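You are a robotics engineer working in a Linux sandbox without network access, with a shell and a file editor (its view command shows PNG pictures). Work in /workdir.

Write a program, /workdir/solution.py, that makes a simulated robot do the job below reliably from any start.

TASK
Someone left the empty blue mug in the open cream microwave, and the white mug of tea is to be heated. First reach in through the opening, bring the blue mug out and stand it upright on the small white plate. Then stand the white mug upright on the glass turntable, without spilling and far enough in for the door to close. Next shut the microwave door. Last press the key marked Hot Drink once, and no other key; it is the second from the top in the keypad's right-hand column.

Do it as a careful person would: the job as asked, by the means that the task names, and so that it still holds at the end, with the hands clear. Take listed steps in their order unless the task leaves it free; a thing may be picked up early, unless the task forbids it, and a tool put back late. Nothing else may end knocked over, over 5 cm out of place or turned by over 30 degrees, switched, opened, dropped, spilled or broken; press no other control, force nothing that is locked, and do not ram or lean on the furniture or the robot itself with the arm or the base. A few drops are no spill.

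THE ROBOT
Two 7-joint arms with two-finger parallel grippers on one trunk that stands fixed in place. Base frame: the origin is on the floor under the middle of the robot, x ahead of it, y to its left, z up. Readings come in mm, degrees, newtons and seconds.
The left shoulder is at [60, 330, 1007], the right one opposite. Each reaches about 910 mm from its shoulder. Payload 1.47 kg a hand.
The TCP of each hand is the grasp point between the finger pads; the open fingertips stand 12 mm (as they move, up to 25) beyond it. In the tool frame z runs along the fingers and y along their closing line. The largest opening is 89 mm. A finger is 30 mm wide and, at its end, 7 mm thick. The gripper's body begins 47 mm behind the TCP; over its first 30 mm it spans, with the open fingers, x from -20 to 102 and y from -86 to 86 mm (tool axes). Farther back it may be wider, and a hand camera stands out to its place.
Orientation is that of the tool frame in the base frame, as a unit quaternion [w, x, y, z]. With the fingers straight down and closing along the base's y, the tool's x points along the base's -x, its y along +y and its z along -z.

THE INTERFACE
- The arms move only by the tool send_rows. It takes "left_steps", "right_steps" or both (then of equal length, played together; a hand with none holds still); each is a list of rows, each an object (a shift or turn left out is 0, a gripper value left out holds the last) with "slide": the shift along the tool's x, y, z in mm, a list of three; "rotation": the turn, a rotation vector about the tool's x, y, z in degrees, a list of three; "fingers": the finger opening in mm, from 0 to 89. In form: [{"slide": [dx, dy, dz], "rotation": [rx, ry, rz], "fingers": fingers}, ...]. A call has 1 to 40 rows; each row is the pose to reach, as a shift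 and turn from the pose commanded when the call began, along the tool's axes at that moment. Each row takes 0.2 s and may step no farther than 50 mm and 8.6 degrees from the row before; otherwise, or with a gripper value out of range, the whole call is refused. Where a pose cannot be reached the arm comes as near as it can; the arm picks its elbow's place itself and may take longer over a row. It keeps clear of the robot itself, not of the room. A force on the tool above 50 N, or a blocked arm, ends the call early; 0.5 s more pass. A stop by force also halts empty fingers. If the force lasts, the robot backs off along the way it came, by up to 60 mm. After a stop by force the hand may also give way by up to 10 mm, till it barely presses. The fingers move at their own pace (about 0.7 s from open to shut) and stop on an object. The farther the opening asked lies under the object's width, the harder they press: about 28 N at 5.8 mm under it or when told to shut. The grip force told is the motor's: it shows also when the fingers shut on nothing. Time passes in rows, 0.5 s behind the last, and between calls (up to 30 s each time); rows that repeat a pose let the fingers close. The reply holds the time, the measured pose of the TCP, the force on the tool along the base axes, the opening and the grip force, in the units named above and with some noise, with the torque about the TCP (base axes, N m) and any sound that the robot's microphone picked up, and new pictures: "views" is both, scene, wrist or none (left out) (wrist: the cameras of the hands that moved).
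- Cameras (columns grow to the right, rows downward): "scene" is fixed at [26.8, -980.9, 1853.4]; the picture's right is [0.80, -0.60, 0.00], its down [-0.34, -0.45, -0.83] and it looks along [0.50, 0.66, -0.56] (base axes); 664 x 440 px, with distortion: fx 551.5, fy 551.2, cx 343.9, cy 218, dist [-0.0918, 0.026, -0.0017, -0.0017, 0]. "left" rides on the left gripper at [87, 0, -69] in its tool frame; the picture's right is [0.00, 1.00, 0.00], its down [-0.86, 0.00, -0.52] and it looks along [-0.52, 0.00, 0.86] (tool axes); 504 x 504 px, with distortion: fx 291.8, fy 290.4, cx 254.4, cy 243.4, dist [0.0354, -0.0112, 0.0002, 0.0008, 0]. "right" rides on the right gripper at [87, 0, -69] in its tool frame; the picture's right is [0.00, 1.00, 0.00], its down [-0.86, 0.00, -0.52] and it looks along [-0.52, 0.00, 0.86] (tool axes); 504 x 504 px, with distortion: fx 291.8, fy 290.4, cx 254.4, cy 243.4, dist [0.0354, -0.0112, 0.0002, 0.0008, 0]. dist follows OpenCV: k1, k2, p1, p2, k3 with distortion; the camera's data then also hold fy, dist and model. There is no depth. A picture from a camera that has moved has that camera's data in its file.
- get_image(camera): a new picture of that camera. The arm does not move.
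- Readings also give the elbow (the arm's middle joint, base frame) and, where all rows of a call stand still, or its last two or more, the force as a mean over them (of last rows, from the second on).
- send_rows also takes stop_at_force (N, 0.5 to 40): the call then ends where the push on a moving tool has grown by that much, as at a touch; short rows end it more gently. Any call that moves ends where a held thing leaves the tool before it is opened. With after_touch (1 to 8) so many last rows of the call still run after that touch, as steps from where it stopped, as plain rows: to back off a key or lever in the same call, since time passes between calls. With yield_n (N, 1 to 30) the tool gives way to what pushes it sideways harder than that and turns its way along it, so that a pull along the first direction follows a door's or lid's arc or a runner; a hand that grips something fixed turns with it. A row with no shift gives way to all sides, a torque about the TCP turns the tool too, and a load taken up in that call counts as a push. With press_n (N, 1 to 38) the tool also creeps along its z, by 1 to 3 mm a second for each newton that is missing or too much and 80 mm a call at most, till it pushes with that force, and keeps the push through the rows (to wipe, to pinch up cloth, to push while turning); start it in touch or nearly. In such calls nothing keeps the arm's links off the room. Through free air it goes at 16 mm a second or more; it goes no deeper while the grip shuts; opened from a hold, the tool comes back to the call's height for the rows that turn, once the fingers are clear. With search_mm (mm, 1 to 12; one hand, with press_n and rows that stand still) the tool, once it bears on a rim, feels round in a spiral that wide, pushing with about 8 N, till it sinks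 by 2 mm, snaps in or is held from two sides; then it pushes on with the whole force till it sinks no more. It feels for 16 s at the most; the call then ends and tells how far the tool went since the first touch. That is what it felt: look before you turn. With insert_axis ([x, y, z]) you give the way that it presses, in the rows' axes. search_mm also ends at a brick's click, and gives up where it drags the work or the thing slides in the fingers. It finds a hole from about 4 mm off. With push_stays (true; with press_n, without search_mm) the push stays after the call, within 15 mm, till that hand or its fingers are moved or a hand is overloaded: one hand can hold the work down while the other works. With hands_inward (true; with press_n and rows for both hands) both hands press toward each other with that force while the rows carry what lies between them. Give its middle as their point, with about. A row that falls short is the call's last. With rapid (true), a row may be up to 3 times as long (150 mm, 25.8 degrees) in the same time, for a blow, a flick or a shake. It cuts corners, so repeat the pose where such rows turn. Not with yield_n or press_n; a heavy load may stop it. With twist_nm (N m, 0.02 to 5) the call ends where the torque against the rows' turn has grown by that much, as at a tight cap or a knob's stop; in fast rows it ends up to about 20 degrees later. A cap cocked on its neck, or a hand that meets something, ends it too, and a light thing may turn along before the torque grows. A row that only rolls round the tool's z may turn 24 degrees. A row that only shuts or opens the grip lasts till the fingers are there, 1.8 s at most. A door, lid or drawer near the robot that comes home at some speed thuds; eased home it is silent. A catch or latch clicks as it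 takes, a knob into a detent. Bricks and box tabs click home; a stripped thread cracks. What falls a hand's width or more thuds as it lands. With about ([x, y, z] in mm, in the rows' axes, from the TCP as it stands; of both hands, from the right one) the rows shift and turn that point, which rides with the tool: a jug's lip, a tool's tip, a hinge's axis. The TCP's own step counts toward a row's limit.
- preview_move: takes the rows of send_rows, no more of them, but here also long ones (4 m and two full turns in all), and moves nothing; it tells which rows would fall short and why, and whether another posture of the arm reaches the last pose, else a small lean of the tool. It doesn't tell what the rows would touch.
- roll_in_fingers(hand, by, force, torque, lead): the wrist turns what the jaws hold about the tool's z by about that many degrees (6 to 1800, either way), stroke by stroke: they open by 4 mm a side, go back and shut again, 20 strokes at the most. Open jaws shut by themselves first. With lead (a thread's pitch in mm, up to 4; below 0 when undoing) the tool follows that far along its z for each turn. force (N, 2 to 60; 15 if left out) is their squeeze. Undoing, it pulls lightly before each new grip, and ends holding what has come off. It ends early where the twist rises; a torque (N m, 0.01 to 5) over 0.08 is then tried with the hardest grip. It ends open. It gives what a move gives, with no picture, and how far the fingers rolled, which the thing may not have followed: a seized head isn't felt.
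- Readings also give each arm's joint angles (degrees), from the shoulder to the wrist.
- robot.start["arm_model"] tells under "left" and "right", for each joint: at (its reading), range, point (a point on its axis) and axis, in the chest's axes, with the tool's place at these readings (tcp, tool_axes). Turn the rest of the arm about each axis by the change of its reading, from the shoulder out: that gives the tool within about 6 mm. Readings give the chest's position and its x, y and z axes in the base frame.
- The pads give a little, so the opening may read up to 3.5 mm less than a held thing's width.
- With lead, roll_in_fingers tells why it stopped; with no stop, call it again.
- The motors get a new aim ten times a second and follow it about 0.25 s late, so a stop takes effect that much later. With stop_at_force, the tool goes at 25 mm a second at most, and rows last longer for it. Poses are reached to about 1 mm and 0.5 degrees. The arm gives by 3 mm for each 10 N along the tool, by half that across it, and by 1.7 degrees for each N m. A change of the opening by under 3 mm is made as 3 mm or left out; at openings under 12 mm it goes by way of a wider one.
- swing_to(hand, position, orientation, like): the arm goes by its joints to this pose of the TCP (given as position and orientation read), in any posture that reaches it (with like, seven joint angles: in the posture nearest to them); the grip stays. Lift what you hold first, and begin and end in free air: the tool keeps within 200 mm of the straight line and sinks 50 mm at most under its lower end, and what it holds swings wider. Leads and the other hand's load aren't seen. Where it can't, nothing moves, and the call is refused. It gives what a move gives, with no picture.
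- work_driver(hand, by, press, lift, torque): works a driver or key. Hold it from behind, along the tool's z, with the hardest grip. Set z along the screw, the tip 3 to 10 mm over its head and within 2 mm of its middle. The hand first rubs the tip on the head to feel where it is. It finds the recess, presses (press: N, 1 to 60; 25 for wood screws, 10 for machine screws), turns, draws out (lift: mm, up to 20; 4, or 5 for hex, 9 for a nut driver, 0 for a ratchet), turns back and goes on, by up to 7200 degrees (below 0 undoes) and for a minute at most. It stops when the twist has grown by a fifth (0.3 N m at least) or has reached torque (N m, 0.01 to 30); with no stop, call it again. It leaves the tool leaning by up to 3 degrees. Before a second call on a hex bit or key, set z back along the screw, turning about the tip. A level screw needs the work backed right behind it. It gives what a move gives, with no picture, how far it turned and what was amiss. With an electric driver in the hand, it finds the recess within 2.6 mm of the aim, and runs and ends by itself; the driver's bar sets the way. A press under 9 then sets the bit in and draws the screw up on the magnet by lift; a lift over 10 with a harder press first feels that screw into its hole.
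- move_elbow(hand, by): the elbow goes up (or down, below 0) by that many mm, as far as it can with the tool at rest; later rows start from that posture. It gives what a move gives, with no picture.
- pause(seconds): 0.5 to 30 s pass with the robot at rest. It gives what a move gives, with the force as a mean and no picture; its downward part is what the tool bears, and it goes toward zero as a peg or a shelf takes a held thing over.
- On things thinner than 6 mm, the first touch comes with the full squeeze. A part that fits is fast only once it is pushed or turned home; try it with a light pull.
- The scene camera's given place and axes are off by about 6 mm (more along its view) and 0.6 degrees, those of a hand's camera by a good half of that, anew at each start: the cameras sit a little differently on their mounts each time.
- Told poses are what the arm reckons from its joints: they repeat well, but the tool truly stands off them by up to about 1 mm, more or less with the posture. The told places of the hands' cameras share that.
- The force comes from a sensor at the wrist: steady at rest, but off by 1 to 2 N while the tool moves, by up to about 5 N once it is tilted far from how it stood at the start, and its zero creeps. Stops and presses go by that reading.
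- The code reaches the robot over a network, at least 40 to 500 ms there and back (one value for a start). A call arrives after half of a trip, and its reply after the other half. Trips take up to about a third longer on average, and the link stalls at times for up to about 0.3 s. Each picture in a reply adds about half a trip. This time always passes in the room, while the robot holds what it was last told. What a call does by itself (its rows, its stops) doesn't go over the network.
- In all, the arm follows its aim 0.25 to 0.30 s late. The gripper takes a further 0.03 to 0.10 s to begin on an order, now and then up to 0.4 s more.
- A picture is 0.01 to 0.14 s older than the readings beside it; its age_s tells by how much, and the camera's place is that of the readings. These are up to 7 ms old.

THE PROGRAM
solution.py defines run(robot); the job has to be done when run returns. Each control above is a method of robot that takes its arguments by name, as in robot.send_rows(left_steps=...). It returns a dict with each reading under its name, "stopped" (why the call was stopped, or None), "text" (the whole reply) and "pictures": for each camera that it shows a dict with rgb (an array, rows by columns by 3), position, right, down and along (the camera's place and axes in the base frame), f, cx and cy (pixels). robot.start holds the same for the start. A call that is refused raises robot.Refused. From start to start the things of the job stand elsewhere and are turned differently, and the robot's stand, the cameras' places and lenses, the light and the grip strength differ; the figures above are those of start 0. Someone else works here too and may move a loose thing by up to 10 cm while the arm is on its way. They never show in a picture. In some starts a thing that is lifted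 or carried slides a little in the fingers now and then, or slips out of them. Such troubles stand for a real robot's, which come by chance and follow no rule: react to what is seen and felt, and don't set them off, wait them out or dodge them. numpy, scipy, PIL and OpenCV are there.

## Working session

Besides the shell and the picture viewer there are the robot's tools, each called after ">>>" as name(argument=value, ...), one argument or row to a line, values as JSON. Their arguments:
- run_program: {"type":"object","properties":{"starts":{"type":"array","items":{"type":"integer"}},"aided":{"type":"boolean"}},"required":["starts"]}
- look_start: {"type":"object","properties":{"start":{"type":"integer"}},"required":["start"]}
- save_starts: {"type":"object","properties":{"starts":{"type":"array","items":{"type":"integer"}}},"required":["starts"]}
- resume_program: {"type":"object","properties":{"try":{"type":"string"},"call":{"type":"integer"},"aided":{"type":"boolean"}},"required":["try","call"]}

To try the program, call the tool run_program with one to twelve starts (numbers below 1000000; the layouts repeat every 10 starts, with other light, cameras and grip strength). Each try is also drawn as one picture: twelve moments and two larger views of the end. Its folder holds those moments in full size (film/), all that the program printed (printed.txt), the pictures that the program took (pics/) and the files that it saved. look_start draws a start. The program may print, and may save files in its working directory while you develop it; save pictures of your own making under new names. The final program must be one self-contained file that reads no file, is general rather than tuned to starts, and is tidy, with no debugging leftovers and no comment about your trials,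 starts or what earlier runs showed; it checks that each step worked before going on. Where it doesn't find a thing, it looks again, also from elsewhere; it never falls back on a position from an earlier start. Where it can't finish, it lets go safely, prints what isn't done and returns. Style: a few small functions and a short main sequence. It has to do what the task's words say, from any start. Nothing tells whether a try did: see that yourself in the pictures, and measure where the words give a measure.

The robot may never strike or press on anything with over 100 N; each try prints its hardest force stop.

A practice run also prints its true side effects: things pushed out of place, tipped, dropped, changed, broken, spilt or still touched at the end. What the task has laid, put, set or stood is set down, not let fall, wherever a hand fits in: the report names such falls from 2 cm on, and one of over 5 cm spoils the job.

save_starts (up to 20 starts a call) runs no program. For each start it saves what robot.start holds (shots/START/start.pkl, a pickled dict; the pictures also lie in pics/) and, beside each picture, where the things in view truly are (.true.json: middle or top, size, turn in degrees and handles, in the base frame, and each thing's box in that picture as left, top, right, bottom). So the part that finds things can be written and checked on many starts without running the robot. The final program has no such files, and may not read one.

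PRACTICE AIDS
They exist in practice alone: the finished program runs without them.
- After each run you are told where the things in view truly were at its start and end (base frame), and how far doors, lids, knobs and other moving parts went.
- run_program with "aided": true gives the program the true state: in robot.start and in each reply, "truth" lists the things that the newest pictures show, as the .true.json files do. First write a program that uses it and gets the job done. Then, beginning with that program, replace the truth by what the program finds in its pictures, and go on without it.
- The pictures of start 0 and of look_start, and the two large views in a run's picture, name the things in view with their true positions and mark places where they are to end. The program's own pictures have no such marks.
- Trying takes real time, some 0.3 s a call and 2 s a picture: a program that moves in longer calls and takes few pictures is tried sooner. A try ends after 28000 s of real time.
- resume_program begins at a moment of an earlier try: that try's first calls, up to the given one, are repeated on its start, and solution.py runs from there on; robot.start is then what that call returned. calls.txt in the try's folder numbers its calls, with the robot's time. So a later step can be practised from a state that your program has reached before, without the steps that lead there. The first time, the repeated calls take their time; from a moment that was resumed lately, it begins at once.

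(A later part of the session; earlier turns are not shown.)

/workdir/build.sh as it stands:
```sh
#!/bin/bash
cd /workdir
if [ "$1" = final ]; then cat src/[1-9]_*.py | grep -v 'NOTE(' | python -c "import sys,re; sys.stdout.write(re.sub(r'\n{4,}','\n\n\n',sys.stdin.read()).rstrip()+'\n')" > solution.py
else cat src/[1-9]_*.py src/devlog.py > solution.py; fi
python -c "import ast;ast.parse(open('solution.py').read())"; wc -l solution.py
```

>>> run_program(
  starts=[300,301,302,303,304,305,306,307,308,309],
)

```text
start 300: the program ran to its end; ended at 619 s after 265 calls; force stops 0; side effects: none; picture: runs/032_start300/film.png
truly, at the start (base frame, mm): mug middle [813.0, 244.0, 996.0], turned -160.0 degrees; side plate middle [796.0, -323.0, 880.0], turned -83.0 degrees; mug middle [552.0, -201.0, 917.0], turned -118.0 degrees; microwave door middle [537.0, 447.0, 1039.0], turned to 90.0 degrees (shut 0.0, open 100.0); hot drink key middle [714.0, -17.0, 1068.0], slid to -0.0 (shut 0.0, open 1.0); reheat key middle [714.0, -17.0, 1094.0], slid to -0.0 (shut 0.0, open 1.0); three key middle [714.0, 6.0, 1076.0], slid to -0.0 (shut 0.0, open 1.0); power level key middle [715.0, 20.0, 1096.0], slid to -0.0 (shut 0.0, open 1.0); soup key middle [714.0, -17.0, 1045.0], slid to -0.0 (shut 0.0, open 1.0); two key middle [715.0, 20.0, 1076.0], slid to -0.0 (shut 0.0, open 1.0); six key middle [714.0, 6.0, 1056.0], slid to -0.0 (shut 0.0, open 1.0); one key middle [715.0, 34.0, 1076.0], slid to -0.0 (shut 0.0, open 1.0); baked potato key middle [714.0, -17.0, 1023.0], slid to -0.0 (shut 0.0, open 1.0); five key middle [715.0, 20.0, 1056.0], slid to -0.0 (shut 0.0, open 1.0); nine key middle [714.0, 6.0, 1035.0], slid to -0.0 (shut 0.0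, open 1.0); four key middle [715.0, 34.0, 1056.0], slid to -0.0 (shut 0.0, open 1.0)
truly, at the end (base frame, mm): mug middle [791.0, -316.0, 924.0], turned 150.0 degrees; side plate middle [806.0, -323.0, 880.0], turned -82.0 degrees; mug middle [871.0, 225.0, 996.0], turned -32.0 degrees; microwave turntable top [892.0, 257.0, 948.0], turned -90.0 degrees; microwave door middle [738.0, 254.0, 1039.0], turned to 0.0 degrees (shut 0.0, open 100.0); hot drink key middle [714.0, -17.0, 1068.0], slid to -0.0 (shut 0.0, open 1.0)
truly, parts that move: microwave door turns from 0 (shut) to 100 (open) degrees: 90 at the start, -0 to 90 on the way, 0 at the end; hot drink key slides from 0 (shut) to 1 (open) mm: -0 at the start, -0 to -0 on the way, -0 at the end; reheat key slides from 0 (shut) to 1 (open) mm: -0 at the start, -0 to -0 on the way, -0 at the end; three key slides from 0 (shut) to 1 (open) mm: -0 at the start, -0 to -0 on the way, -0 at the end; power level key slides from 0 (shut) to 1 (open) mm: -0 at the start, -0 to -0 on the way, -0 at the end; soup key slides from 0 (shut) to 1 (open) mm: -0 at the start, -0 to -0 on the way, -0 at the end; two key slides from 0 (shut) to 1 (open) mm: -0 at the start, -0 to -0 on the way, -0 at the end; six key slides from 0 (shut) to 1 (open) mm: -0 at the start, -0 to -0 on the way, -0 at the end
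Taking a new hold: the mug did not come up with the hand

start 301: the program ran to its end; ended at 348 s after 157 calls; force stops 0; side effects: none; picture: runs/032_start301/film.png
truly, at the start (base frame, mm): mug middle [763.0, 294.0, 996.0], turned -160.0 degrees; side plate middle [763.0, -216.0, 880.0], turned 73.0 degrees; mug middle [523.0, -187.0, 917.0], turned 126.0 degrees; microwave door middle [487.0, 497.0, 1039.0], turned to 90.0 degrees (shut 0.0, open 100.0); hot drink key middle [664.0, 33.0, 1068.0], slid to -0.0 (shut 0.0, open 1.0); tall cupboard door middle [509.0, 921.0, 1150.0], turned to 0.0 degrees (shut 0.0, open 92.0); reheat key middle [664.0, 33.0, 1094.0], slid to -0.0 (shut 0.0, open 1.0); power level key middle [665.0, 70.0, 1096.0], slid to -0.0 (shut 0.0, open 1.0); three key middle [664.0, 56.0, 1076.0], slid to -0.0 (shut 0.0, open 1.0); two key middle [665.0, 70.0, 1076.0], slid to -0.0 (shut 0.0, open 1.0); soup key middle [664.0, 33.0, 1045.0], slid to -0.0 (shut 0.0, open 1.0); six key middle [664.0, 56.0, 1056.0], slid to -0.0 (shut 0.0, open 1.0); one key middle [665.0, 84.0, 1076.0], slid to -0.0 (shut 0.0, open 1.0); five key middle [665.0, 70.0, 1056.0], slid to -0.0 (shut 0.0, open 1.0); baked potato key middle [664.0, 33.0, 1023.0], slid to -0.0 (shut 0.0, open 1.0); nine key middle [664.0, 56.0, 1035.0], slid to -0.0 (shut 0.0, open 1.0)
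truly, at the end (base frame, mm): mug middle [747.0, -205.0, 924.0], turned 139.0 degrees; side plate middle [763.0, -216.0, 880.0], turned 73.0 degrees; mug middle [819.0, 289.0, 996.0], turned 29.0 degrees; microwave door middle [688.0, 304.0, 1039.0], turned to 0.0 degrees (shut 0.0, open 100.0); hot drink key middle [664.0, 33.0, 1068.0], slid to -0.0 (shut 0.0, open 1.0); left wall cupboard door middle [659.0, 325.0, 1758.0], turned to 0.0 degrees (shut 0.0, open 108.0)
truly, parts that move: microwave door turns from 0 (shut) to 100 (open) degrees: 90 at the start, -0 to 90 on the way, 0 at the end; hot drink key slides from 0 (shut) to 1 (open) mm: -0 at the start, -0 to -0 on the way, -0 at the end; tall cupboard door turns from 0 (shut) to 92 (open) degrees: 0 at the start, 0 to 0 on the way, 0 at the end; reheat key slides from 0 (shut) to 1 (open) mm: -0 at the start, -0 to -0 on the way, -0 at the end; power level key slides from 0 (shut) to 1 (open) mm: -0 at the start, -0 to -0 on the way, -0 at the end; three key slides from 0 (shut) to 1 (open) mm: -0 at the start, -0 to -0 on the way, -0 at the end; two key slides from 0 (shut) to 1 (open) mm: -0 at the start, -0 to -0 on the way, -0 at the end; soup key slides from 0 (shut) to 1 (open) mm: -0 at the start, -0 to -0 on the way, -0 at the end

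start 302: the program ran to its end; ended at 406 s after 168 calls; force stops 0; side effects: none; picture: runs/032_start302/film.png
truly, at the start (base frame, mm): mug middle [763.0, 294.0, 996.0], turned -160.0 degrees; side plate middle [801.0, -256.0, 880.0], turned 73.0 degrees; mug middle [552.0, -119.0, 917.0], turned 81.0 degrees; microwave door middle [487.0, 497.0, 1039.0], turned to 90.0 degrees (shut 0.0, open 100.0); hot drink key middle [664.0, 33.0, 1068.0], slid to -0.0 (shut 0.0, open 1.0); reheat key middle [664.0, 33.0, 1094.0], slid to -0.0 (shut 0.0, open 1.0); power level key middle [665.0, 70.0, 1096.0], slid to -0.0 (shut 0.0, open 1.0); one key middle [665.0, 84.0, 1076.0], slid to -0.0 (shut 0.0, open 1.0); two key middle [665.0, 70.0, 1076.0], slid to -0.0 (shut 0.0, open 1.0); four key middle [665.0, 84.0, 1056.0], slid to -0.0 (shut 0.0, open 1.0); three key middle [664.0, 56.0, 1076.0], slid to -0.0 (shut 0.0, open 1.0); five key middle [665.0, 70.0, 1056.0], slid to -0.0 (shut 0.0, open 1.0); seven key middle [665.0, 84.0, 1035.0], slid to -0.0 (shut 0.0, open 1.0); six key middle [664.0, 56.0, 1056.0], slid to -0.0 (shut 0.0, open 1.0); soup key middle [664.0, 33.0, 1045.0], slid to -0.0 (shut 0.0, open 1.0); eight key middle [665.0, 70.0, 1035.0], slid to -0.0 (shut 0.0, open 1.0)
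truly, at the end (base frame, mm): mug middle [787.0, -248.0, 924.0], turned 150.0 degrees; side plate middle [801.0, -256.0, 880.0], turned 73.0 degrees; mug middle [825.0, 282.0, 996.0], turned -1.0 degrees; microwave door middle [688.0, 304.0, 1039.0], turned to 0.0 degrees (shut 0.0, open 100.0); hot drink key middle [664.0, 33.0, 1068.0], slid to -0.0 (shut 0.0, open 1.0); left wall cupboard door middle [659.0, 325.0, 1758.0], turned to 0.0 degrees (shut 0.0, open 108.0)
truly, parts that move: microwave door turns from 0 (shut) to 100 (open) degrees: 90 at the start, -0 to 90 on the way, 0 at the end; hot drink key slides from 0 (shut) to 1 (open) mm: -0 at the start, -0 to -0 on the way, -0 at the end; reheat key slides from 0 (shut) to 1 (open) mm: -0 at the start, -0 to -0 on the way, -0 at the end; power level key slides from 0 (shut) to 1 (open) mm: -0 at the start, -0 to -0 on the way, -0 at the end; one key slides from 0 (shut) to 1 (open) mm: -0 at the start, -0 to -0 on the way, -0 at the end; two key slides from 0 (shut) to 1 (open) mm: -0 at the start, -0 to -0 on the way, -0 at the end; four key slides from 0 (shut) to 1 (open) mm: -0 at the start, -0 to -0 on the way, -0 at the end; three key slides from 0 (shut) to 1 (open) mm: -0 at the start, -0 to -0 on the way, -0 at the end

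start 303: the program ran to its end; ended at 403 s after 165 calls; force stops 0; side effects: none; picture: runs/032_start303/film.png
truly, at the start (base frame, mm): mug middle [863.0, 294.0, 996.0], turned -160.0 degrees; side plate middle [830.0, -226.0, 880.0], turned -180.0 degrees; mug middle [610.0, -171.0, 917.0], turned 142.0 degrees; microwave turntable top [942.0, 307.0, 948.0], turned -90.0 degrees; microwave door middle [587.0, 497.0, 1039.0], turned to 90.0 degrees (shut 0.0, open 100.0); hot drink key middle [764.0, 33.0, 1068.0], slid to -0.0 (shut 0.0, open 1.0)
truly, at the end (base frame, mm): mug middle [813.0, -216.0, 924.0], turned 150.0 degrees; side plate middle [830.0, -226.0, 880.0], turned -180.0 degrees; mug middle [921.0, 288.0, 996.0], turned 28.0 degrees; microwave door middle [788.0, 304.0, 1039.0], turned to 0.0 degrees (shut 0.0, open 100.0); hot drink key middle [764.0, 33.0, 1068.0], slid to -0.0 (shut 0.0, open 1.0)
truly, parts that move: microwave door turns from 0 (shut) to 100 (open) degrees: 90 at the start, -0 to 90 on the way, 0 at the end; hot drink key slides from 0 (shut) to 1 (open) mm: -0 at the start, -0 to -0 on the way, -0 at the end; reheat key slides from 0 (shut) to 1 (open) mm: -0 at the start, -0 to -0 on the way, -0 at the end; power level key slides from 0 (shut) to 1 (open) mm: -0 at the start, -0 to -0 on the way, -0 at the end; one key slides from 0 (shut) to 1 (open) mm: -0 at the start, -0 to -0 on the way, -0 at the end; two key slides from 0 (shut) to 1 (open) mm: -0 at the start, -0 to -0 on the way, -0 at the end; four key slides from 0 (shut) to 1 (open) mm: -0 at the start, -0 to -0 on the way, -0 at the end; three key slides from 0 (shut) to 1 (open) mm: -0 at the start, -0 to -0 on the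 way, -0 at the end

start 304: the program ran to its end; ended at 394 s after 169 calls; force stops 0; side effects: none; picture: runs/032_start304/film.png
truly, at the start (base frame, mm): mug middle [763.0, 294.0, 996.0], turned -160.0 degrees; side plate middle [756.0, -203.0, 880.0], turned -8.0 degrees; mug middle [543.0, -115.0, 917.0], turned 148.0 degrees; microwave turntable top [842.0, 307.0, 948.0], turned -90.0 degrees; microwave door middle [487.0, 497.0, 1039.0], turned to 90.0 degrees (shut 0.0, open 100.0); hot drink key middle [664.0, 33.0, 1068.0], slid to -0.0 (shut 0.0, open 1.0); reheat key middle [664.0, 33.0, 1094.0], slid to -0.0 (shut 0.0, open 1.0); three key middle [664.0, 56.0, 1076.0], slid to -0.0 (shut 0.0, open 1.0); power level key middle [665.0, 70.0, 1096.0], slid to -0.0 (shut 0.0, open 1.0); soup key middle [664.0, 33.0, 1045.0], slid to -0.0 (shut 0.0, open 1.0); two key middle [665.0, 70.0, 1076.0], slid to -0.0 (shut 0.0, open 1.0); six key middle [664.0, 56.0, 1056.0], slid to -0.0 (shut 0.0, open 1.0); one key middle [665.0, 84.0, 1076.0], slid to -0.0 (shut 0.0, open 1.0); five key middle [665.0, 70.0, 1056.0], slid to -0.0 (shut 0.0, open 1.0); baked potato key middle [664.0, 33.0, 1023.0], slid to -0.0 (shut 0.0, open 1.0); nine key middle [664.0, 56.0, 1035.0], slid to -0.0 (shut 0.0, open 1.0)
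truly, at the end (base frame, mm): mug middle [740.0, -196.0, 924.0], turned 159.0 degrees; side plate middle [756.0, -203.0, 880.0], turned -8.0 degrees; mug middle [821.0, 276.0, 996.0], turned -32.0 degrees; microwave door middle [688.0, 304.0, 1039.0], turned to 0.0 degrees (shut 0.0, open 100.0); hot drink key middle [664.0, 33.0, 1068.0], slid to -0.0 (shut 0.0, open 1.0); left wall cupboard door middle [659.0, 325.0, 1758.0], turned to 0.0 degrees (shut 0.0, open 108.0)
truly, parts that move: microwave door turns from 0 (shut) to 100 (open) degrees: 90 at the start, -0 to 90 on the way, 0 at the end; hot drink key slides from 0 (shut) to 1 (open) mm: -0 at the start, -0 to -0 on the way, -0 at the end; reheat key slides from 0 (shut) to 1 (open) mm: -0 at the start, -0 to -0 on the way, -0 at the end; three key slides from 0 (shut) to 1 (open) mm: -0 at the start, -0 to -0 on the way, -0 at the end; power level key slides from 0 (shut) to 1 (open) mm: -0 at the start, -0 to -0 on the way, -0 at the end; soup key slides from 0 (shut) to 1 (open) mm: -0 at the start, -0 to -0 on the way, -0 at the end; two key slides from 0 (shut) to 1 (open) mm: -0 at the start, -0 to -0 on the way, -0 at the end; six key slides from 0 (shut) to 1 (open) mm: -0 at the start, -0 to -0 on the way, -0 at the end

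start 305: the program ran to its end; ended at 449 s after 198 calls; force stops 0; side effects: none; picture: runs/032_start305/film.png
truly, at the start (base frame, mm): mug middle [863.0, 194.0, 996.0], turned -160.0 degrees; side plate middle [961.0, -299.0, 880.0], turned 107.0 degrees; mug middle [746.0, -202.0, 917.0], turned 77.0 degrees; microwave door middle [587.0, 397.0, 1039.0], turned to 90.0 degrees (shut 0.0, open 100.0); hot drink key middle [764.0, -67.0, 1068.0], slid to -0.0 (shut 0.0, open 1.0); reheat key middle [764.0, -67.0, 1094.0], slid to -0.0 (shut 0.0, open 1.0); power level key middle [765.0, -30.0, 1096.0], slid to -0.0 (shut 0.0, open 1.0); three key middle [764.0, -44.0, 1076.0], slid to -0.0 (shut 0.0, open 1.0); two key middle [765.0, -30.0, 1076.0], slid to -0.0 (shut 0.0, open 1.0); one key middle [765.0, -16.0, 1076.0], slid to -0.0 (shut 0.0, open 1.0); six key middle [764.0, -44.0, 1056.0], slid to -0.0 (shut 0.0, open 1.0); soup key middle [764.0, -67.0, 1045.0], slid to -0.0 (shut 0.0, open 1.0); five key middle [765.0, -30.0, 1056.0], slid to -0.0 (shut 0.0, open 1.0); four key middle [765.0, -16.0, 1056.0], slid to -0.0 (shut 0.0, open 1.0); nine key middle [764.0, -44.0, 1035.0], slid to -0.0 (shut 0.0, open 1.0); baked potato key middle [764.0, -67.0, 1023.0], slid to -0.0 (shut 0.0, open 1.0)
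truly, at the end (base frame, mm): mug middle [946.0, -309.0, 924.0], turned -152.0 degrees; side plate middle [961.0, -299.0, 880.0], turned 107.0 degrees; mug middle [918.0, 221.0, 996.0], turned 40.0 degrees; microwave door middle [788.0, 204.0, 1039.0], turned to 0.0 degrees (shut 0.0, open 100.0); hot drink key middle [764.0, -67.0, 1068.0], slid to -0.0 (shut 0.0, open 1.0)
truly, parts that move: microwave door turns from 0 (shut) to 100 (open) degrees: 90 at the start, -0 to 90 on the way, 0 at the end; hot drink key slides from 0 (shut) to 1 (open) mm: -0 at the start, -0 to -0 on the way, -0 at the end; reheat key slides from 0 (shut) to 1 (open) mm: -0 at the start, -0 to -0 on the way, -0 at the end; power level key slides from 0 (shut) to 1 (open) mm: -0 at the start, -0 to -0 on the way, -0 at the end; three key slides from 0 (shut) to 1 (open) mm: -0 at the start, -0 to -0 on the way, -0 at the end; two key slides from 0 (shut) to 1 (open) mm: -0 at the start, -0 to -0 on the way, -0 at the end; one key slides from 0 (shut) to 1 (open) mm: -0 at the start, -0 to -0 on the way, -0 at the end; six key slides from 0 (shut) to 1 (open) mm: -0 at the start, -0 to -0 on the way, -0 at the end

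start 306: the program ran to its end; ended at 351 s after 154 calls; force stops 0; side effects: none; picture: runs/032_start306/film.png
truly, at the start (base frame, mm): mug middle [763.0, 194.0, 996.0], turned -160.0 degrees; side plate middle [943.0, -307.0, 880.0], turned 78.0 degrees; mug middle [580.0, -130.0, 917.0], turned -127.0 degrees; microwave door middle [487.0, 397.0, 1039.0], turned to 90.0 degrees (shut 0.0, open 100.0); hot drink key middle [664.0, -67.0, 1068.0], slid to -0.0 (shut 0.0, open 1.0); reheat key middle [664.0, -67.0, 1094.0], slid to -0.0 (shut 0.0, open 1.0); power level key middle [665.0, -30.0, 1096.0], slid to -0.0 (shut 0.0, open 1.0); three key middle [664.0, -44.0, 1076.0], slid to -0.0 (shut 0.0, open 1.0); two key middle [665.0, -30.0, 1076.0], slid to -0.0 (shut 0.0, open 1.0); one key middle [665.0, -16.0, 1076.0], slid to -0.0 (shut 0.0, open 1.0); six key middle [664.0, -44.0, 1056.0], slid to -0.0 (shut 0.0, open 1.0); soup key middle [664.0, -67.0, 1045.0], slid to -0.0 (shut 0.0, open 1.0); five key middle [665.0, -30.0, 1056.0], slid to -0.0 (shut 0.0, open 1.0); four key middle [665.0, -16.0, 1056.0], slid to -0.0 (shut 0.0, open 1.0); nine key middle [664.0, -44.0, 1035.0], slid to -0.0 (shut 0.0, open 1.0); baked potato key middle [664.0, -67.0, 1023.0], slid to -0.0 (shut 0.0, open 1.0)
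truly, at the end (base frame, mm): mug middle [921.0, -303.0, 924.0], turned 162.0 degrees; side plate middle [943.0, -307.0, 880.0], turned 78.0 degrees; mug middle [822.0, 173.0, 996.0], turned -32.0 degrees; microwave door middle [688.0, 204.0, 1039.0], turned to 0.0 degrees (shut 0.0, open 100.0); hot drink key middle [664.0, -67.0, 1068.0], slid to -0.0 (shut 0.0, open 1.0); left wall cupboard door middle [659.0, 225.0, 1758.0], turned to 0.0 degrees (shut 0.0, open 108.0); mug middle [744.0, 19.0, 1465.0], turned -92.0 degrees
truly, parts that move: microwave door turns from 0 (shut) to 100 (open) degrees: 90 at the start, -0 to 90 on the way, 0 at the end; hot drink key slides from 0 (shut) to 1 (open) mm: -0 at the start, -0 to -0 on the way, -0 at the end; reheat key slides from 0 (shut) to 1 (open) mm: -0 at the start, -0 to -0 on the way, -0 at the end; power level key slides from 0 (shut) to 1 (open) mm: -0 at the start, -0 to -0 on the way, -0 at the end; three key slides from 0 (shut) to 1 (open) mm: -0 at the start, -0 to -0 on the way, -0 at the end; two key slides from 0 (shut) to 1 (open) mm: -0 at the start, -0 to -0 on the way, -0 at the end; one key slides from 0 (shut) to 1 (open) mm: -0 at the start, -0 to -0 on the way, -0 at the end; six key slides from 0 (shut) to 1 (open) mm: -0 at the start, -0 to -0 on the way, -0 at the end

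start 307: the program ran to its end; ended at 450 s after 202 calls; force stops 0; side effects: none; picture: runs/032_start307/film.png
truly, at the start (base frame, mm): mug middle [863.0, 194.0, 996.0], turned -160.0 degrees; side plate middle [931.0, -291.0, 880.0], turned -130.0 degrees; mug middle [656.0, -118.0, 917.0], turned 146.0 degrees; microwave door middle [587.0, 397.0, 1039.0], turned to 90.0 degrees (shut 0.0, open 100.0); hot drink key middle [764.0, -67.0, 1068.0], slid to -0.0 (shut 0.0, open 1.0)
truly, at the end (base frame, mm): mug middle [916.0, -295.0, 924.0], turned -175.0 degrees; side plate middle [931.0, -291.0, 880.0], turned -130.0 degrees; mug middle [921.0, 198.0, 996.0], turned -38.0 degrees; microwave door middle [788.0, 204.0, 1039.0], turned to 0.0 degrees (shut 0.0, open 100.0); hot drink key middle [764.0, -67.0, 1068.0], slid to -0.0 (shut 0.0, open 1.0)
truly, parts that move: microwave door turns from 0 (shut) to 100 (open) degrees: 90 at the start, -0 to 90 on the way, 0 at the end; hot drink key slides from 0 (shut) to 1 (open) mm: -0 at the start, -0 to -0 on the way, -0 at the end; reheat key slides from 0 (shut) to 1 (open) mm: -0 at the start, -0 to -0 on the way, -0 at the end; one key slides from 0 (shut) to 1 (open) mm: -0 at the start, -0 to -0 on the way, -0 at the end; power level key slides from 0 (shut) to 1 (open) mm: -0 at the start, -0 to -0 on the way, -0 at the end; two key slides from 0 (shut) to 1 (open) mm: -0 at the start, -0 to -0 on the way, -0 at the end; four key slides from 0 (shut) to 1 (open) mm: -0 at the start, -0 to -0 on the way, -0 at the end; three key slides from 0 (shut) to 1 (open) mm: -0 at the start, -0 to -0 on the way, -0 at the end

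start 308: the program ran to its end; ended at 359 s after 150 calls; force stops 0; side effects: none; picture: runs/032_start308/film.png
truly, at the start (base frame, mm): mug middle [473.0, 748.0, 996.0], turned -115.0 degrees; side plate middle [915.0, 371.0, 880.0], turned -114.0 degrees; mug middle [565.0, 324.0, 917.0], turned 113.0 degrees; microwave door middle [134.0, 696.0, 1039.0], turned to 90.0 degrees (shut 0.0, open 100.0); hot drink key middle [587.0, 493.0, 1068.0], slid to -0.0 (shut 0.0, open 1.0)
truly, at the end (base frame, mm): mug middle [899.0, 363.0, 924.0], turned -155.0 degrees; side plate middle [915.0, 371.0, 880.0], turned -114.0 degrees; mug middle [499.0, 804.0, 996.0], turned 67.0 degrees; microwave door middle [412.0, 702.0, 1039.0], turned to 0.0 degrees (shut 0.0, open 100.0); hot drink key middle [587.0, 493.0, 1068.0], slid to -0.0 (shut 0.0, open 1.0); power level key middle [562.0, 520.0, 1096.0], slid to -0.0 (shut 0.0, open 1.0); reheat key middle [587.0, 493.0, 1094.0], slid to -0.0 (shut 0.0, open 1.0); three key middle [571.0, 510.0, 1076.0], slid to -0.0 (shut 0.0, open 1.0); two key middle [562.0, 520.0, 1076.0], slid to -0.0 (shut 0.0, open 1.0); one key middle [552.0, 530.0, 1076.0], slid to -0.0 (shut 0.0, open 1.0); six key middle [571.0, 510.0, 1056.0], slid to -0.0 (shut 0.0, open 1.0); five key middle [562.0, 520.0, 1056.0], slid to -0.0 (shut 0.0, open 1.0); four key middle [552.0, 530.0, 1056.0], slid to -0.0 (shut 0.0, open 1.0); soup key middle [587.0, 493.0, 1045.0], slid to -0.0 (shut 0.0, open 1.0); nine key middle [571.0, 510.0, 1035.0], slid to -0.0 (shut 0.0, open 1.0); eight key middle [562.0, 520.0, 1035.0], slid to -0.0 (shut 0.0, open 1.0)
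truly, parts that move: microwave door turns from 0 (shut) to 100 (open) degrees: 90 at the start, -0 to 90 on the way, 0 at the end; hot drink key slides from 0 (shut) to 1 (open) mm: -0 at the start, -0 to -0 on the way, -0 at the end; power level key slides from 0 (shut) to 1 (open) mm: -0 at the start, -0 to -0 on the way, -0 at the end; one key slides from 0 (shut) to 1 (open) mm: -0 at the start, -0 to -0 on the way, -0 at the end; two key slides from 0 (shut) to 1 (open) mm: -0 at the start, -0 to -0 on the way, -0 at the end; four key slides from 0 (shut) to 1 (open) mm: -0 at the start, -0 to -0 on the way, -0 at the end; three key slides from 0 (shut) to 1 (open) mm: -0 at the start, -0 to -0 on the way, -0 at the end; five key slides from 0 (shut) to 1 (open) mm: -0 at the start, -0 to -0 on the way, -0 at the end

start 309: the program ran to its end; ended at 370 s after 147 calls; force stops 0; side effects: none; picture: runs/032_start309/film.png
truly, at the start (base frame, mm): mug middle [763.0, 294.0, 996.0], turned -160.0 degrees; side plate middle [935.0, -266.0, 880.0], turned -176.0 degrees; mug middle [574.0, -90.0, 917.0], turned -97.0 degrees; microwave door middle [487.0, 497.0, 1039.0], turned to 90.0 degrees (shut 0.0, open 100.0); hot drink key middle [664.0, 33.0, 1068.0], slid to -0.0 (shut 0.0, open 1.0); reheat key middle [664.0, 33.0, 1094.0], slid to -0.0 (shut 0.0, open 1.0); power level key middle [665.0, 70.0, 1096.0], slid to -0.0 (shut 0.0, open 1.0); one key middle [665.0, 84.0, 1076.0], slid to -0.0 (shut 0.0, open 1.0); three key middle [664.0, 56.0, 1076.0], slid to -0.0 (shut 0.0, open 1.0); two key middle [665.0, 70.0, 1076.0], slid to -0.0 (shut 0.0, open 1.0); four key middle [665.0, 84.0, 1056.0], slid to -0.0 (shut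 0.0, open 1.0); soup key middle [664.0, 33.0, 1045.0], slid to -0.0 (shut 0.0, open 1.0); six key middle [664.0, 56.0, 1056.0], slid to -0.0 (shut 0.0, open 1.0); five key middle [665.0, 70.0, 1056.0], slid to -0.0 (shut 0.0, open 1.0); seven key middle [665.0, 84.0, 1035.0], slid to -0.0 (shut 0.0, open 1.0); baked potato key middle [664.0, 33.0, 1023.0], slid to -0.0 (shut 0.0, open 1.0)
truly, at the end (base frame, mm): mug middle [916.0, -262.0, 924.0], turned 169.0 degrees; side plate middle [935.0, -266.0, 880.0], turned -176.0 degrees; mug middle [824.0, 283.0, 996.0], turned -1.0 degrees; microwave door middle [688.0, 304.0, 1039.0], turned to 0.0 degrees (shut 0.0, open 100.0); hot drink key middle [664.0, 33.0, 1068.0], slid to -0.0 (shut 0.0, open 1.0); left wall cupboard door middle [659.0, 325.0, 1758.0], turned to 0.0 degrees (shut 0.0, open 108.0)
truly, parts that move: microwave door turns from 0 (shut) to 100 (open) degrees: 90 at the start, -0 to 90 on the way, 0 at the end; hot drink key slides from 0 (shut) to 1 (open) mm: -0 at the start, -0 to -0 on the way, -0 at the end; reheat key slides from 0 (shut) to 1 (open) mm: -0 at the start, -0 to -0 on the way, -0 at the end; power level key slides from 0 (shut) to 1 (open) mm: -0 at the start, -0 to -0 on the way, -0 at the end; one key slides from 0 (shut) to 1 (open) mm: -0 at the start, -0 to -0 on the way, -0 at the end; three key slides from 0 (shut) to 1 (open) mm: -0 at the start, -0 to -0 on the way, -0 at the end; two key slides from 0 (shut) to 1 (open) mm: -0 at the start, -0 to -0 on the way, -0 at the end; four key slides from 0 (shut) to 1 (open) mm: -0 at the start, -0 to -0 on the way, -0 at the end
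```

```bash
cd /workdir && cp solution.py final_v2.py && rm -f viz/a.png && cat > disp.py <<'E'
import sys,glob,cv2,numpy as np
T=[]
for d in sorted(sum([glob.glob(f'runs/{r}_*') for r in sys.argv[1:]],[])):
    f=sorted(glob.glob(d+'/pics/*.png'))[-1]
    im=cv2.imread(f)[20:260,110:350].copy()
    cv2.putText(im,d[-3:],(3,20),0,.7,(0,0,255),2); T.append(im)
while len(T)%5: T.append(T[0]*0)
cv2.imwrite('viz/a.png',np.vstack([np.hstack(T[i:i+5]) for i in range(0,len(T),5)]))
E
python disp.py 025 032; cat pv.py; ls runs/032_start300/pics/*.png | wc -l; sed -n 1,400p runs/032_start300/calls.txt | cut -c1-110 | awk 'NR>40' | grep -v get_image | head -5
```

```text
import sys,glob,cv2,numpy as np
fs=sorted(glob.glob(f'runs/{sys.argv[1]}/pics/*.png')); s=float(sys.argv[2]); ims=[]
for i in eval(sys.argv[3]):
    im=cv2.resize(cv2.imread(fs[i]),None,fx=s,fy=s,interpolation=cv2.INTER_AREA); cv2.putText(im,fs[i].split('/')[-1][:5],(2,12),0,.4,(0,255,0)); ims.append(im)
n=min(len(ims),int(1400/504/s)); ims+=[ims[0]*0]*(-len(ims)%n)
cv2.imwrite('viz/a.png',np.vstack([np.hstack(ims[j:j+n]) for j in range(0,len(ims),n)]))
77
41 92.9 s send_rows
43 100.5 s send_rows
45 104.7 s send_rows
47 108.8 s send_rows
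49 112.8 s send_rows
```

View /workdir/viz/a.png

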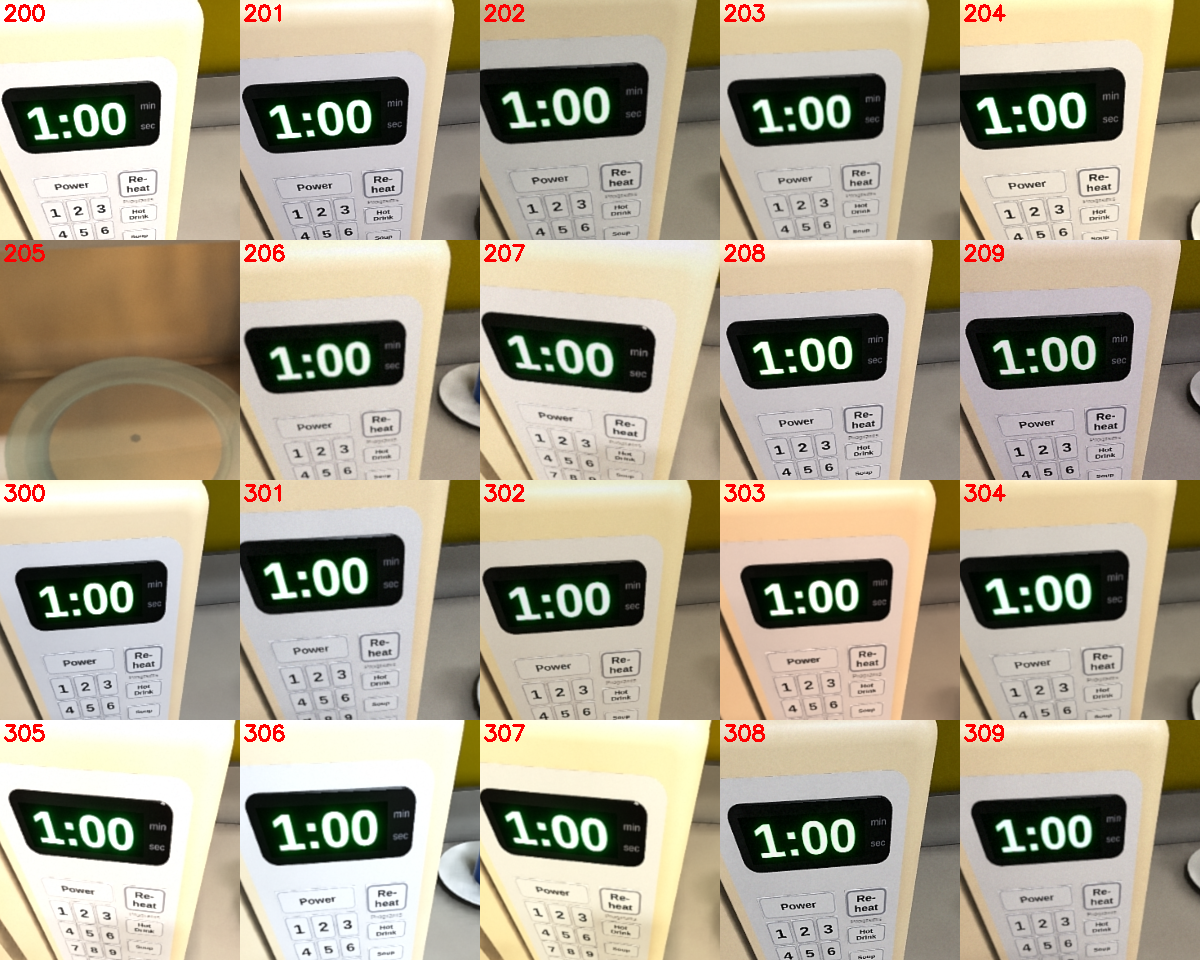

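View /workdir/runs/032_start300/film.png

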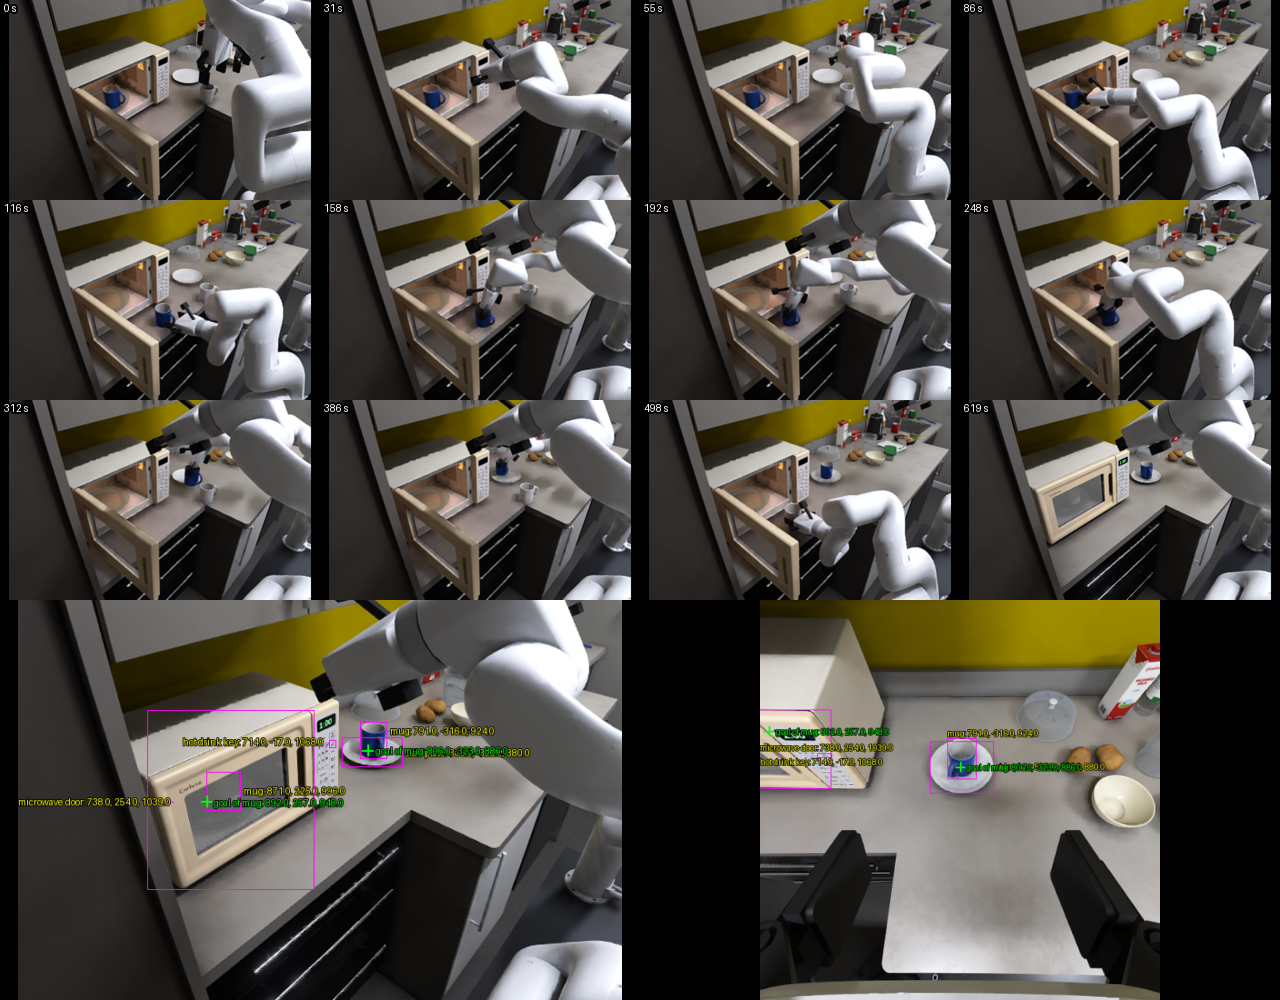

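```bash
cd /workdir && rm -f viz/a.png && python pv.py 032_start300 0.34 "range(14,62)"
```

```text
(no output)
```

View /workdir/viz/a.png

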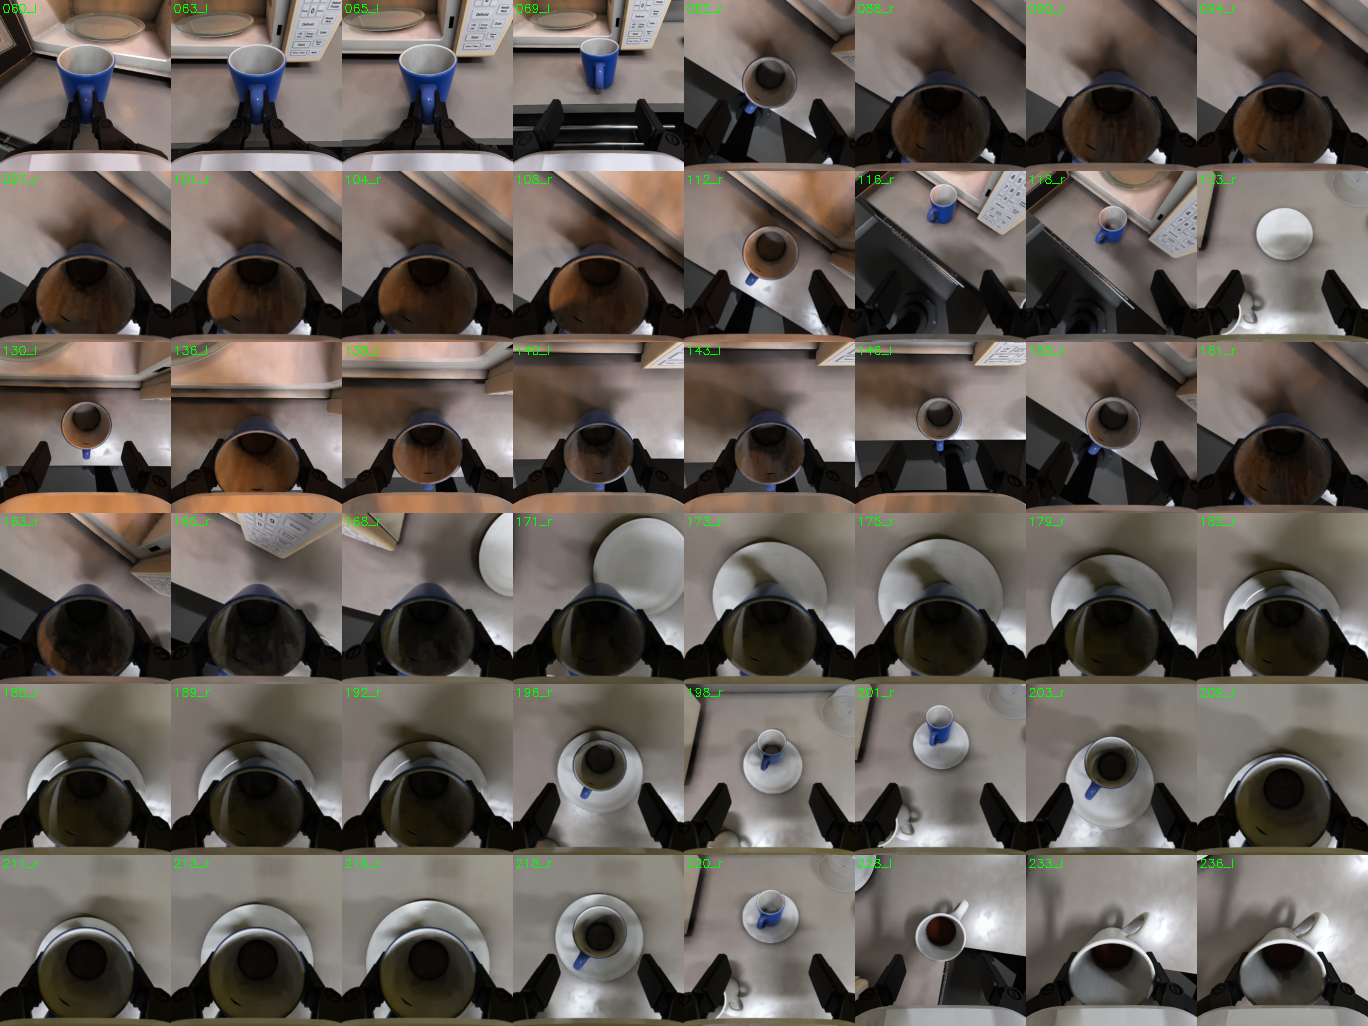

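```bash
cd /workdir && ./build.sh && cat slips.py && cat t9.py | head -40
```

```text
1045 solution.py
import glob,re,sys,numpy as np
n=0
for f in sorted(glob.glob('runs/*/trace.txt')):
    r=f.split('/')[1]
    if r<sys.argv[1]: continue
    out=[];c='';k=0;z=0;any_=0
    for l in open(f):
        m=re.search(r'# plan (\w+) (\w+) .*?\[(.*?)\]',l)
        if m: c=m[1][0]+m[2][0].upper()+('p' if float(m[3].split()[0])>40 else 'b'); k=0
        m=re.match(r'(\d+) (\w+) ([lr]) \S+ \[(.*?)\]',l)
        if m: z=m[4].split()[2]
        m=re.search(r'# hang \[(.*?)\] (\S+)',l)
        if m:
            any_=1; v=np.array(m[1].split(),float)
            if np.linalg.norm(v*(.4,.4,1))>6.5: out.append(f'{c}#{k}z{z}:{v[2]:.0f}/{float(m[2]):.0f}')
            k+=1
        if 'left the tool' in l: out.append(f'{c}#{k}z{z}:OUT')
    n+=any_
    if out: print(r.replace('_start','/'),*out)
print(n,'runs')
__name__="x"; exec(open("data.py").read()); import json,time
np.set_printoptions(precision=1,suppress=True)
_fit=fit
def fit(*a,**k):
    r=_fit(*a,**k); print(r[0],round(r[1],2),end=' | '); return r
def G(p): return pointing(xyz(72-p/15,0,57.3+.42*p),180,p)
ims=[]
def test(v,tool,p,tag):
    t=time.time(); m=held_mug(v,tool@np.linalg.inv(G(p)),tool); print(tag,'lean',round(np.degrees(np.arccos(m[2,2]))),round(time.time()-t,1))
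    S=mug_outline(m[None],v.eye)[0]; ims.append(show(v,S[np.isfinite(S).all((1,2))],1,(m@(20,0,70,1))[:3],110))
for r,I,p in (('021_start107',(17,18),20),('022_start7',eval(sys.argv[1]),20)):
    D=load('runs/'+r); print()
    for i in I: test(view(D,i),D['base']@toolpose(D['log'][i]),p,[t['tilt'] for t in D['log'][i]['truth'] or [] if t['name']=='mug'])
q=D['log'][i]; C=lambda q:np.block([[np.array([q['right'],q['down'],q['along']]).T,np.array(q['position'])[:,None]],[0,0,0,1]]); X=np.linalg.inv(C(q))@toolpose(q)
for n in ('097','100','102'):
    q=json.load(open(f'runs/025_start205/pics/{n}_right.json')); q['rgb']=cv2.imread(f'runs/025_start205/pics/{n}_right.png')[...,::-1]; q.setdefault('f',q.get('fx'))
    test(View(q,np.eye(4)),C(q)@X,35,n)
sheet(ims,len(ims))
```

>>> run_program(
  starts=[300],
  aided=true,
)

```text
start 300: the program ran to its end; ended at 186 s after 88 calls; force stops 0; side effects: mug blue tipped; mug blue was dropped, not set down; picture: runs/033_start300/film.png
truly, at the start (base frame, mm): mug middle [813.0, 244.0, 996.0], turned -160.0 degrees; side plate middle [796.0, -323.0, 880.0], turned -83.0 degrees; mug middle [552.0, -201.0, 917.0], turned -118.0 degrees; microwave door middle [537.0, 447.0, 1039.0], turned to 90.0 degrees (shut 0.0, open 100.0); hot drink key middle [714.0, -17.0, 1068.0], slid to -0.0 (shut 0.0, open 1.0); reheat key middle [714.0, -17.0, 1094.0], slid to -0.0 (shut 0.0, open 1.0); three key middle [714.0, 6.0, 1076.0], slid to -0.0 (shut 0.0, open 1.0); power level key middle [715.0, 20.0, 1096.0], slid to -0.0 (shut 0.0, open 1.0); soup key middle [714.0, -17.0, 1045.0], slid to -0.0 (shut 0.0, open 1.0); two key middle [715.0, 20.0, 1076.0], slid to -0.0 (shut 0.0, open 1.0); six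 key middle [714.0, 6.0, 1056.0], slid to -0.0 (shut 0.0, open 1.0); one key middle [715.0, 34.0, 1076.0], slid to -0.0 (shut 0.0, open 1.0); baked potato key middle [714.0, -17.0, 1023.0], slid to -0.0 (shut 0.0, open 1.0); five key middle [715.0, 20.0, 1056.0], slid to -0.0 (shut 0.0, open 1.0); nine key middle [714.0, 6.0, 1035.0], slid to -0.0 (shut 0.0, open 1.0); four key middle [715.0, 34.0, 1056.0], slid to -0.0 (shut 0.0, open 1.0)
truly, at the end (base frame, mm): mug middle [602.0, 143.0, 901.0], turned 144.0 degrees; side plate middle [796.0, -323.0, 880.0], turned -83.0 degrees; mug middle [552.0, -201.0, 917.0], turned -118.0 degrees; microwave turntable top [892.0, 257.0, 948.0], turned -90.0 degrees; microwave door middle [537.0, 447.0, 1039.0], turned to 90.0 degrees (shut 0.0, open 100.0); hot drink key middle [714.0, -17.0, 1068.0], slid to -0.0 (shut 0.0, open 1.0)
truly, parts that move: microwave door turns from 0 (shut) to 100 (open) degrees: 90 at the start, 90 to 90 on the way, 90 at the end; hot drink key slides from 0 (shut) to 1 (open) mm: -0 at the start, -0 to -0 on the way, -0 at the end; reheat key slides from 0 (shut) to 1 (open) mm: -0 at the start, -0 to -0 on the way, -0 at the end; three key slides from 0 (shut) to 1 (open) mm: -0 at the start, -0 to -0 on the way, -0 at the end; power level key slides from 0 (shut) to 1 (open) mm: -0 at the start, -0 to -0 on the way, -0 at the end; soup key slides from 0 (shut) to 1 (open) mm: -0 at the start, -0 to -0 on the way, -0 at the end; two key slides from 0 (shut) to 1 (open) mm: -0 at the start, -0 to -0 on the way, -0 at the end; six key slides from 0 (shut) to 1 (open) mm: -0 at the start, -0 to -0 on the way, -0 at the end
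Taking a new hold: stopped in row 3 (left hand): the held thing left the tool; the commanded pose is now the measured one
Stopped: the blue mug is not to be seen standing upright. Not done: stand the blue mug on the plate; stand the white mug on the turntable; shut the door; press Hot Drink
```

```bash
cd /workdir && d=$(ls -d runs/* | tail -1); echo $d; grep -E 'plan|hang|PIC|held_mug' $d/trace.txt | awk '/plan/{n++} n>=2' | sed 's/  */ /g; s/# fit held_mug//' | tr '\n' ' ' | sed 's/ \([0-9]* PIC\)/\n\1/g' | cut -c1-230 | head -70
```

```text
runs/033_start300
```

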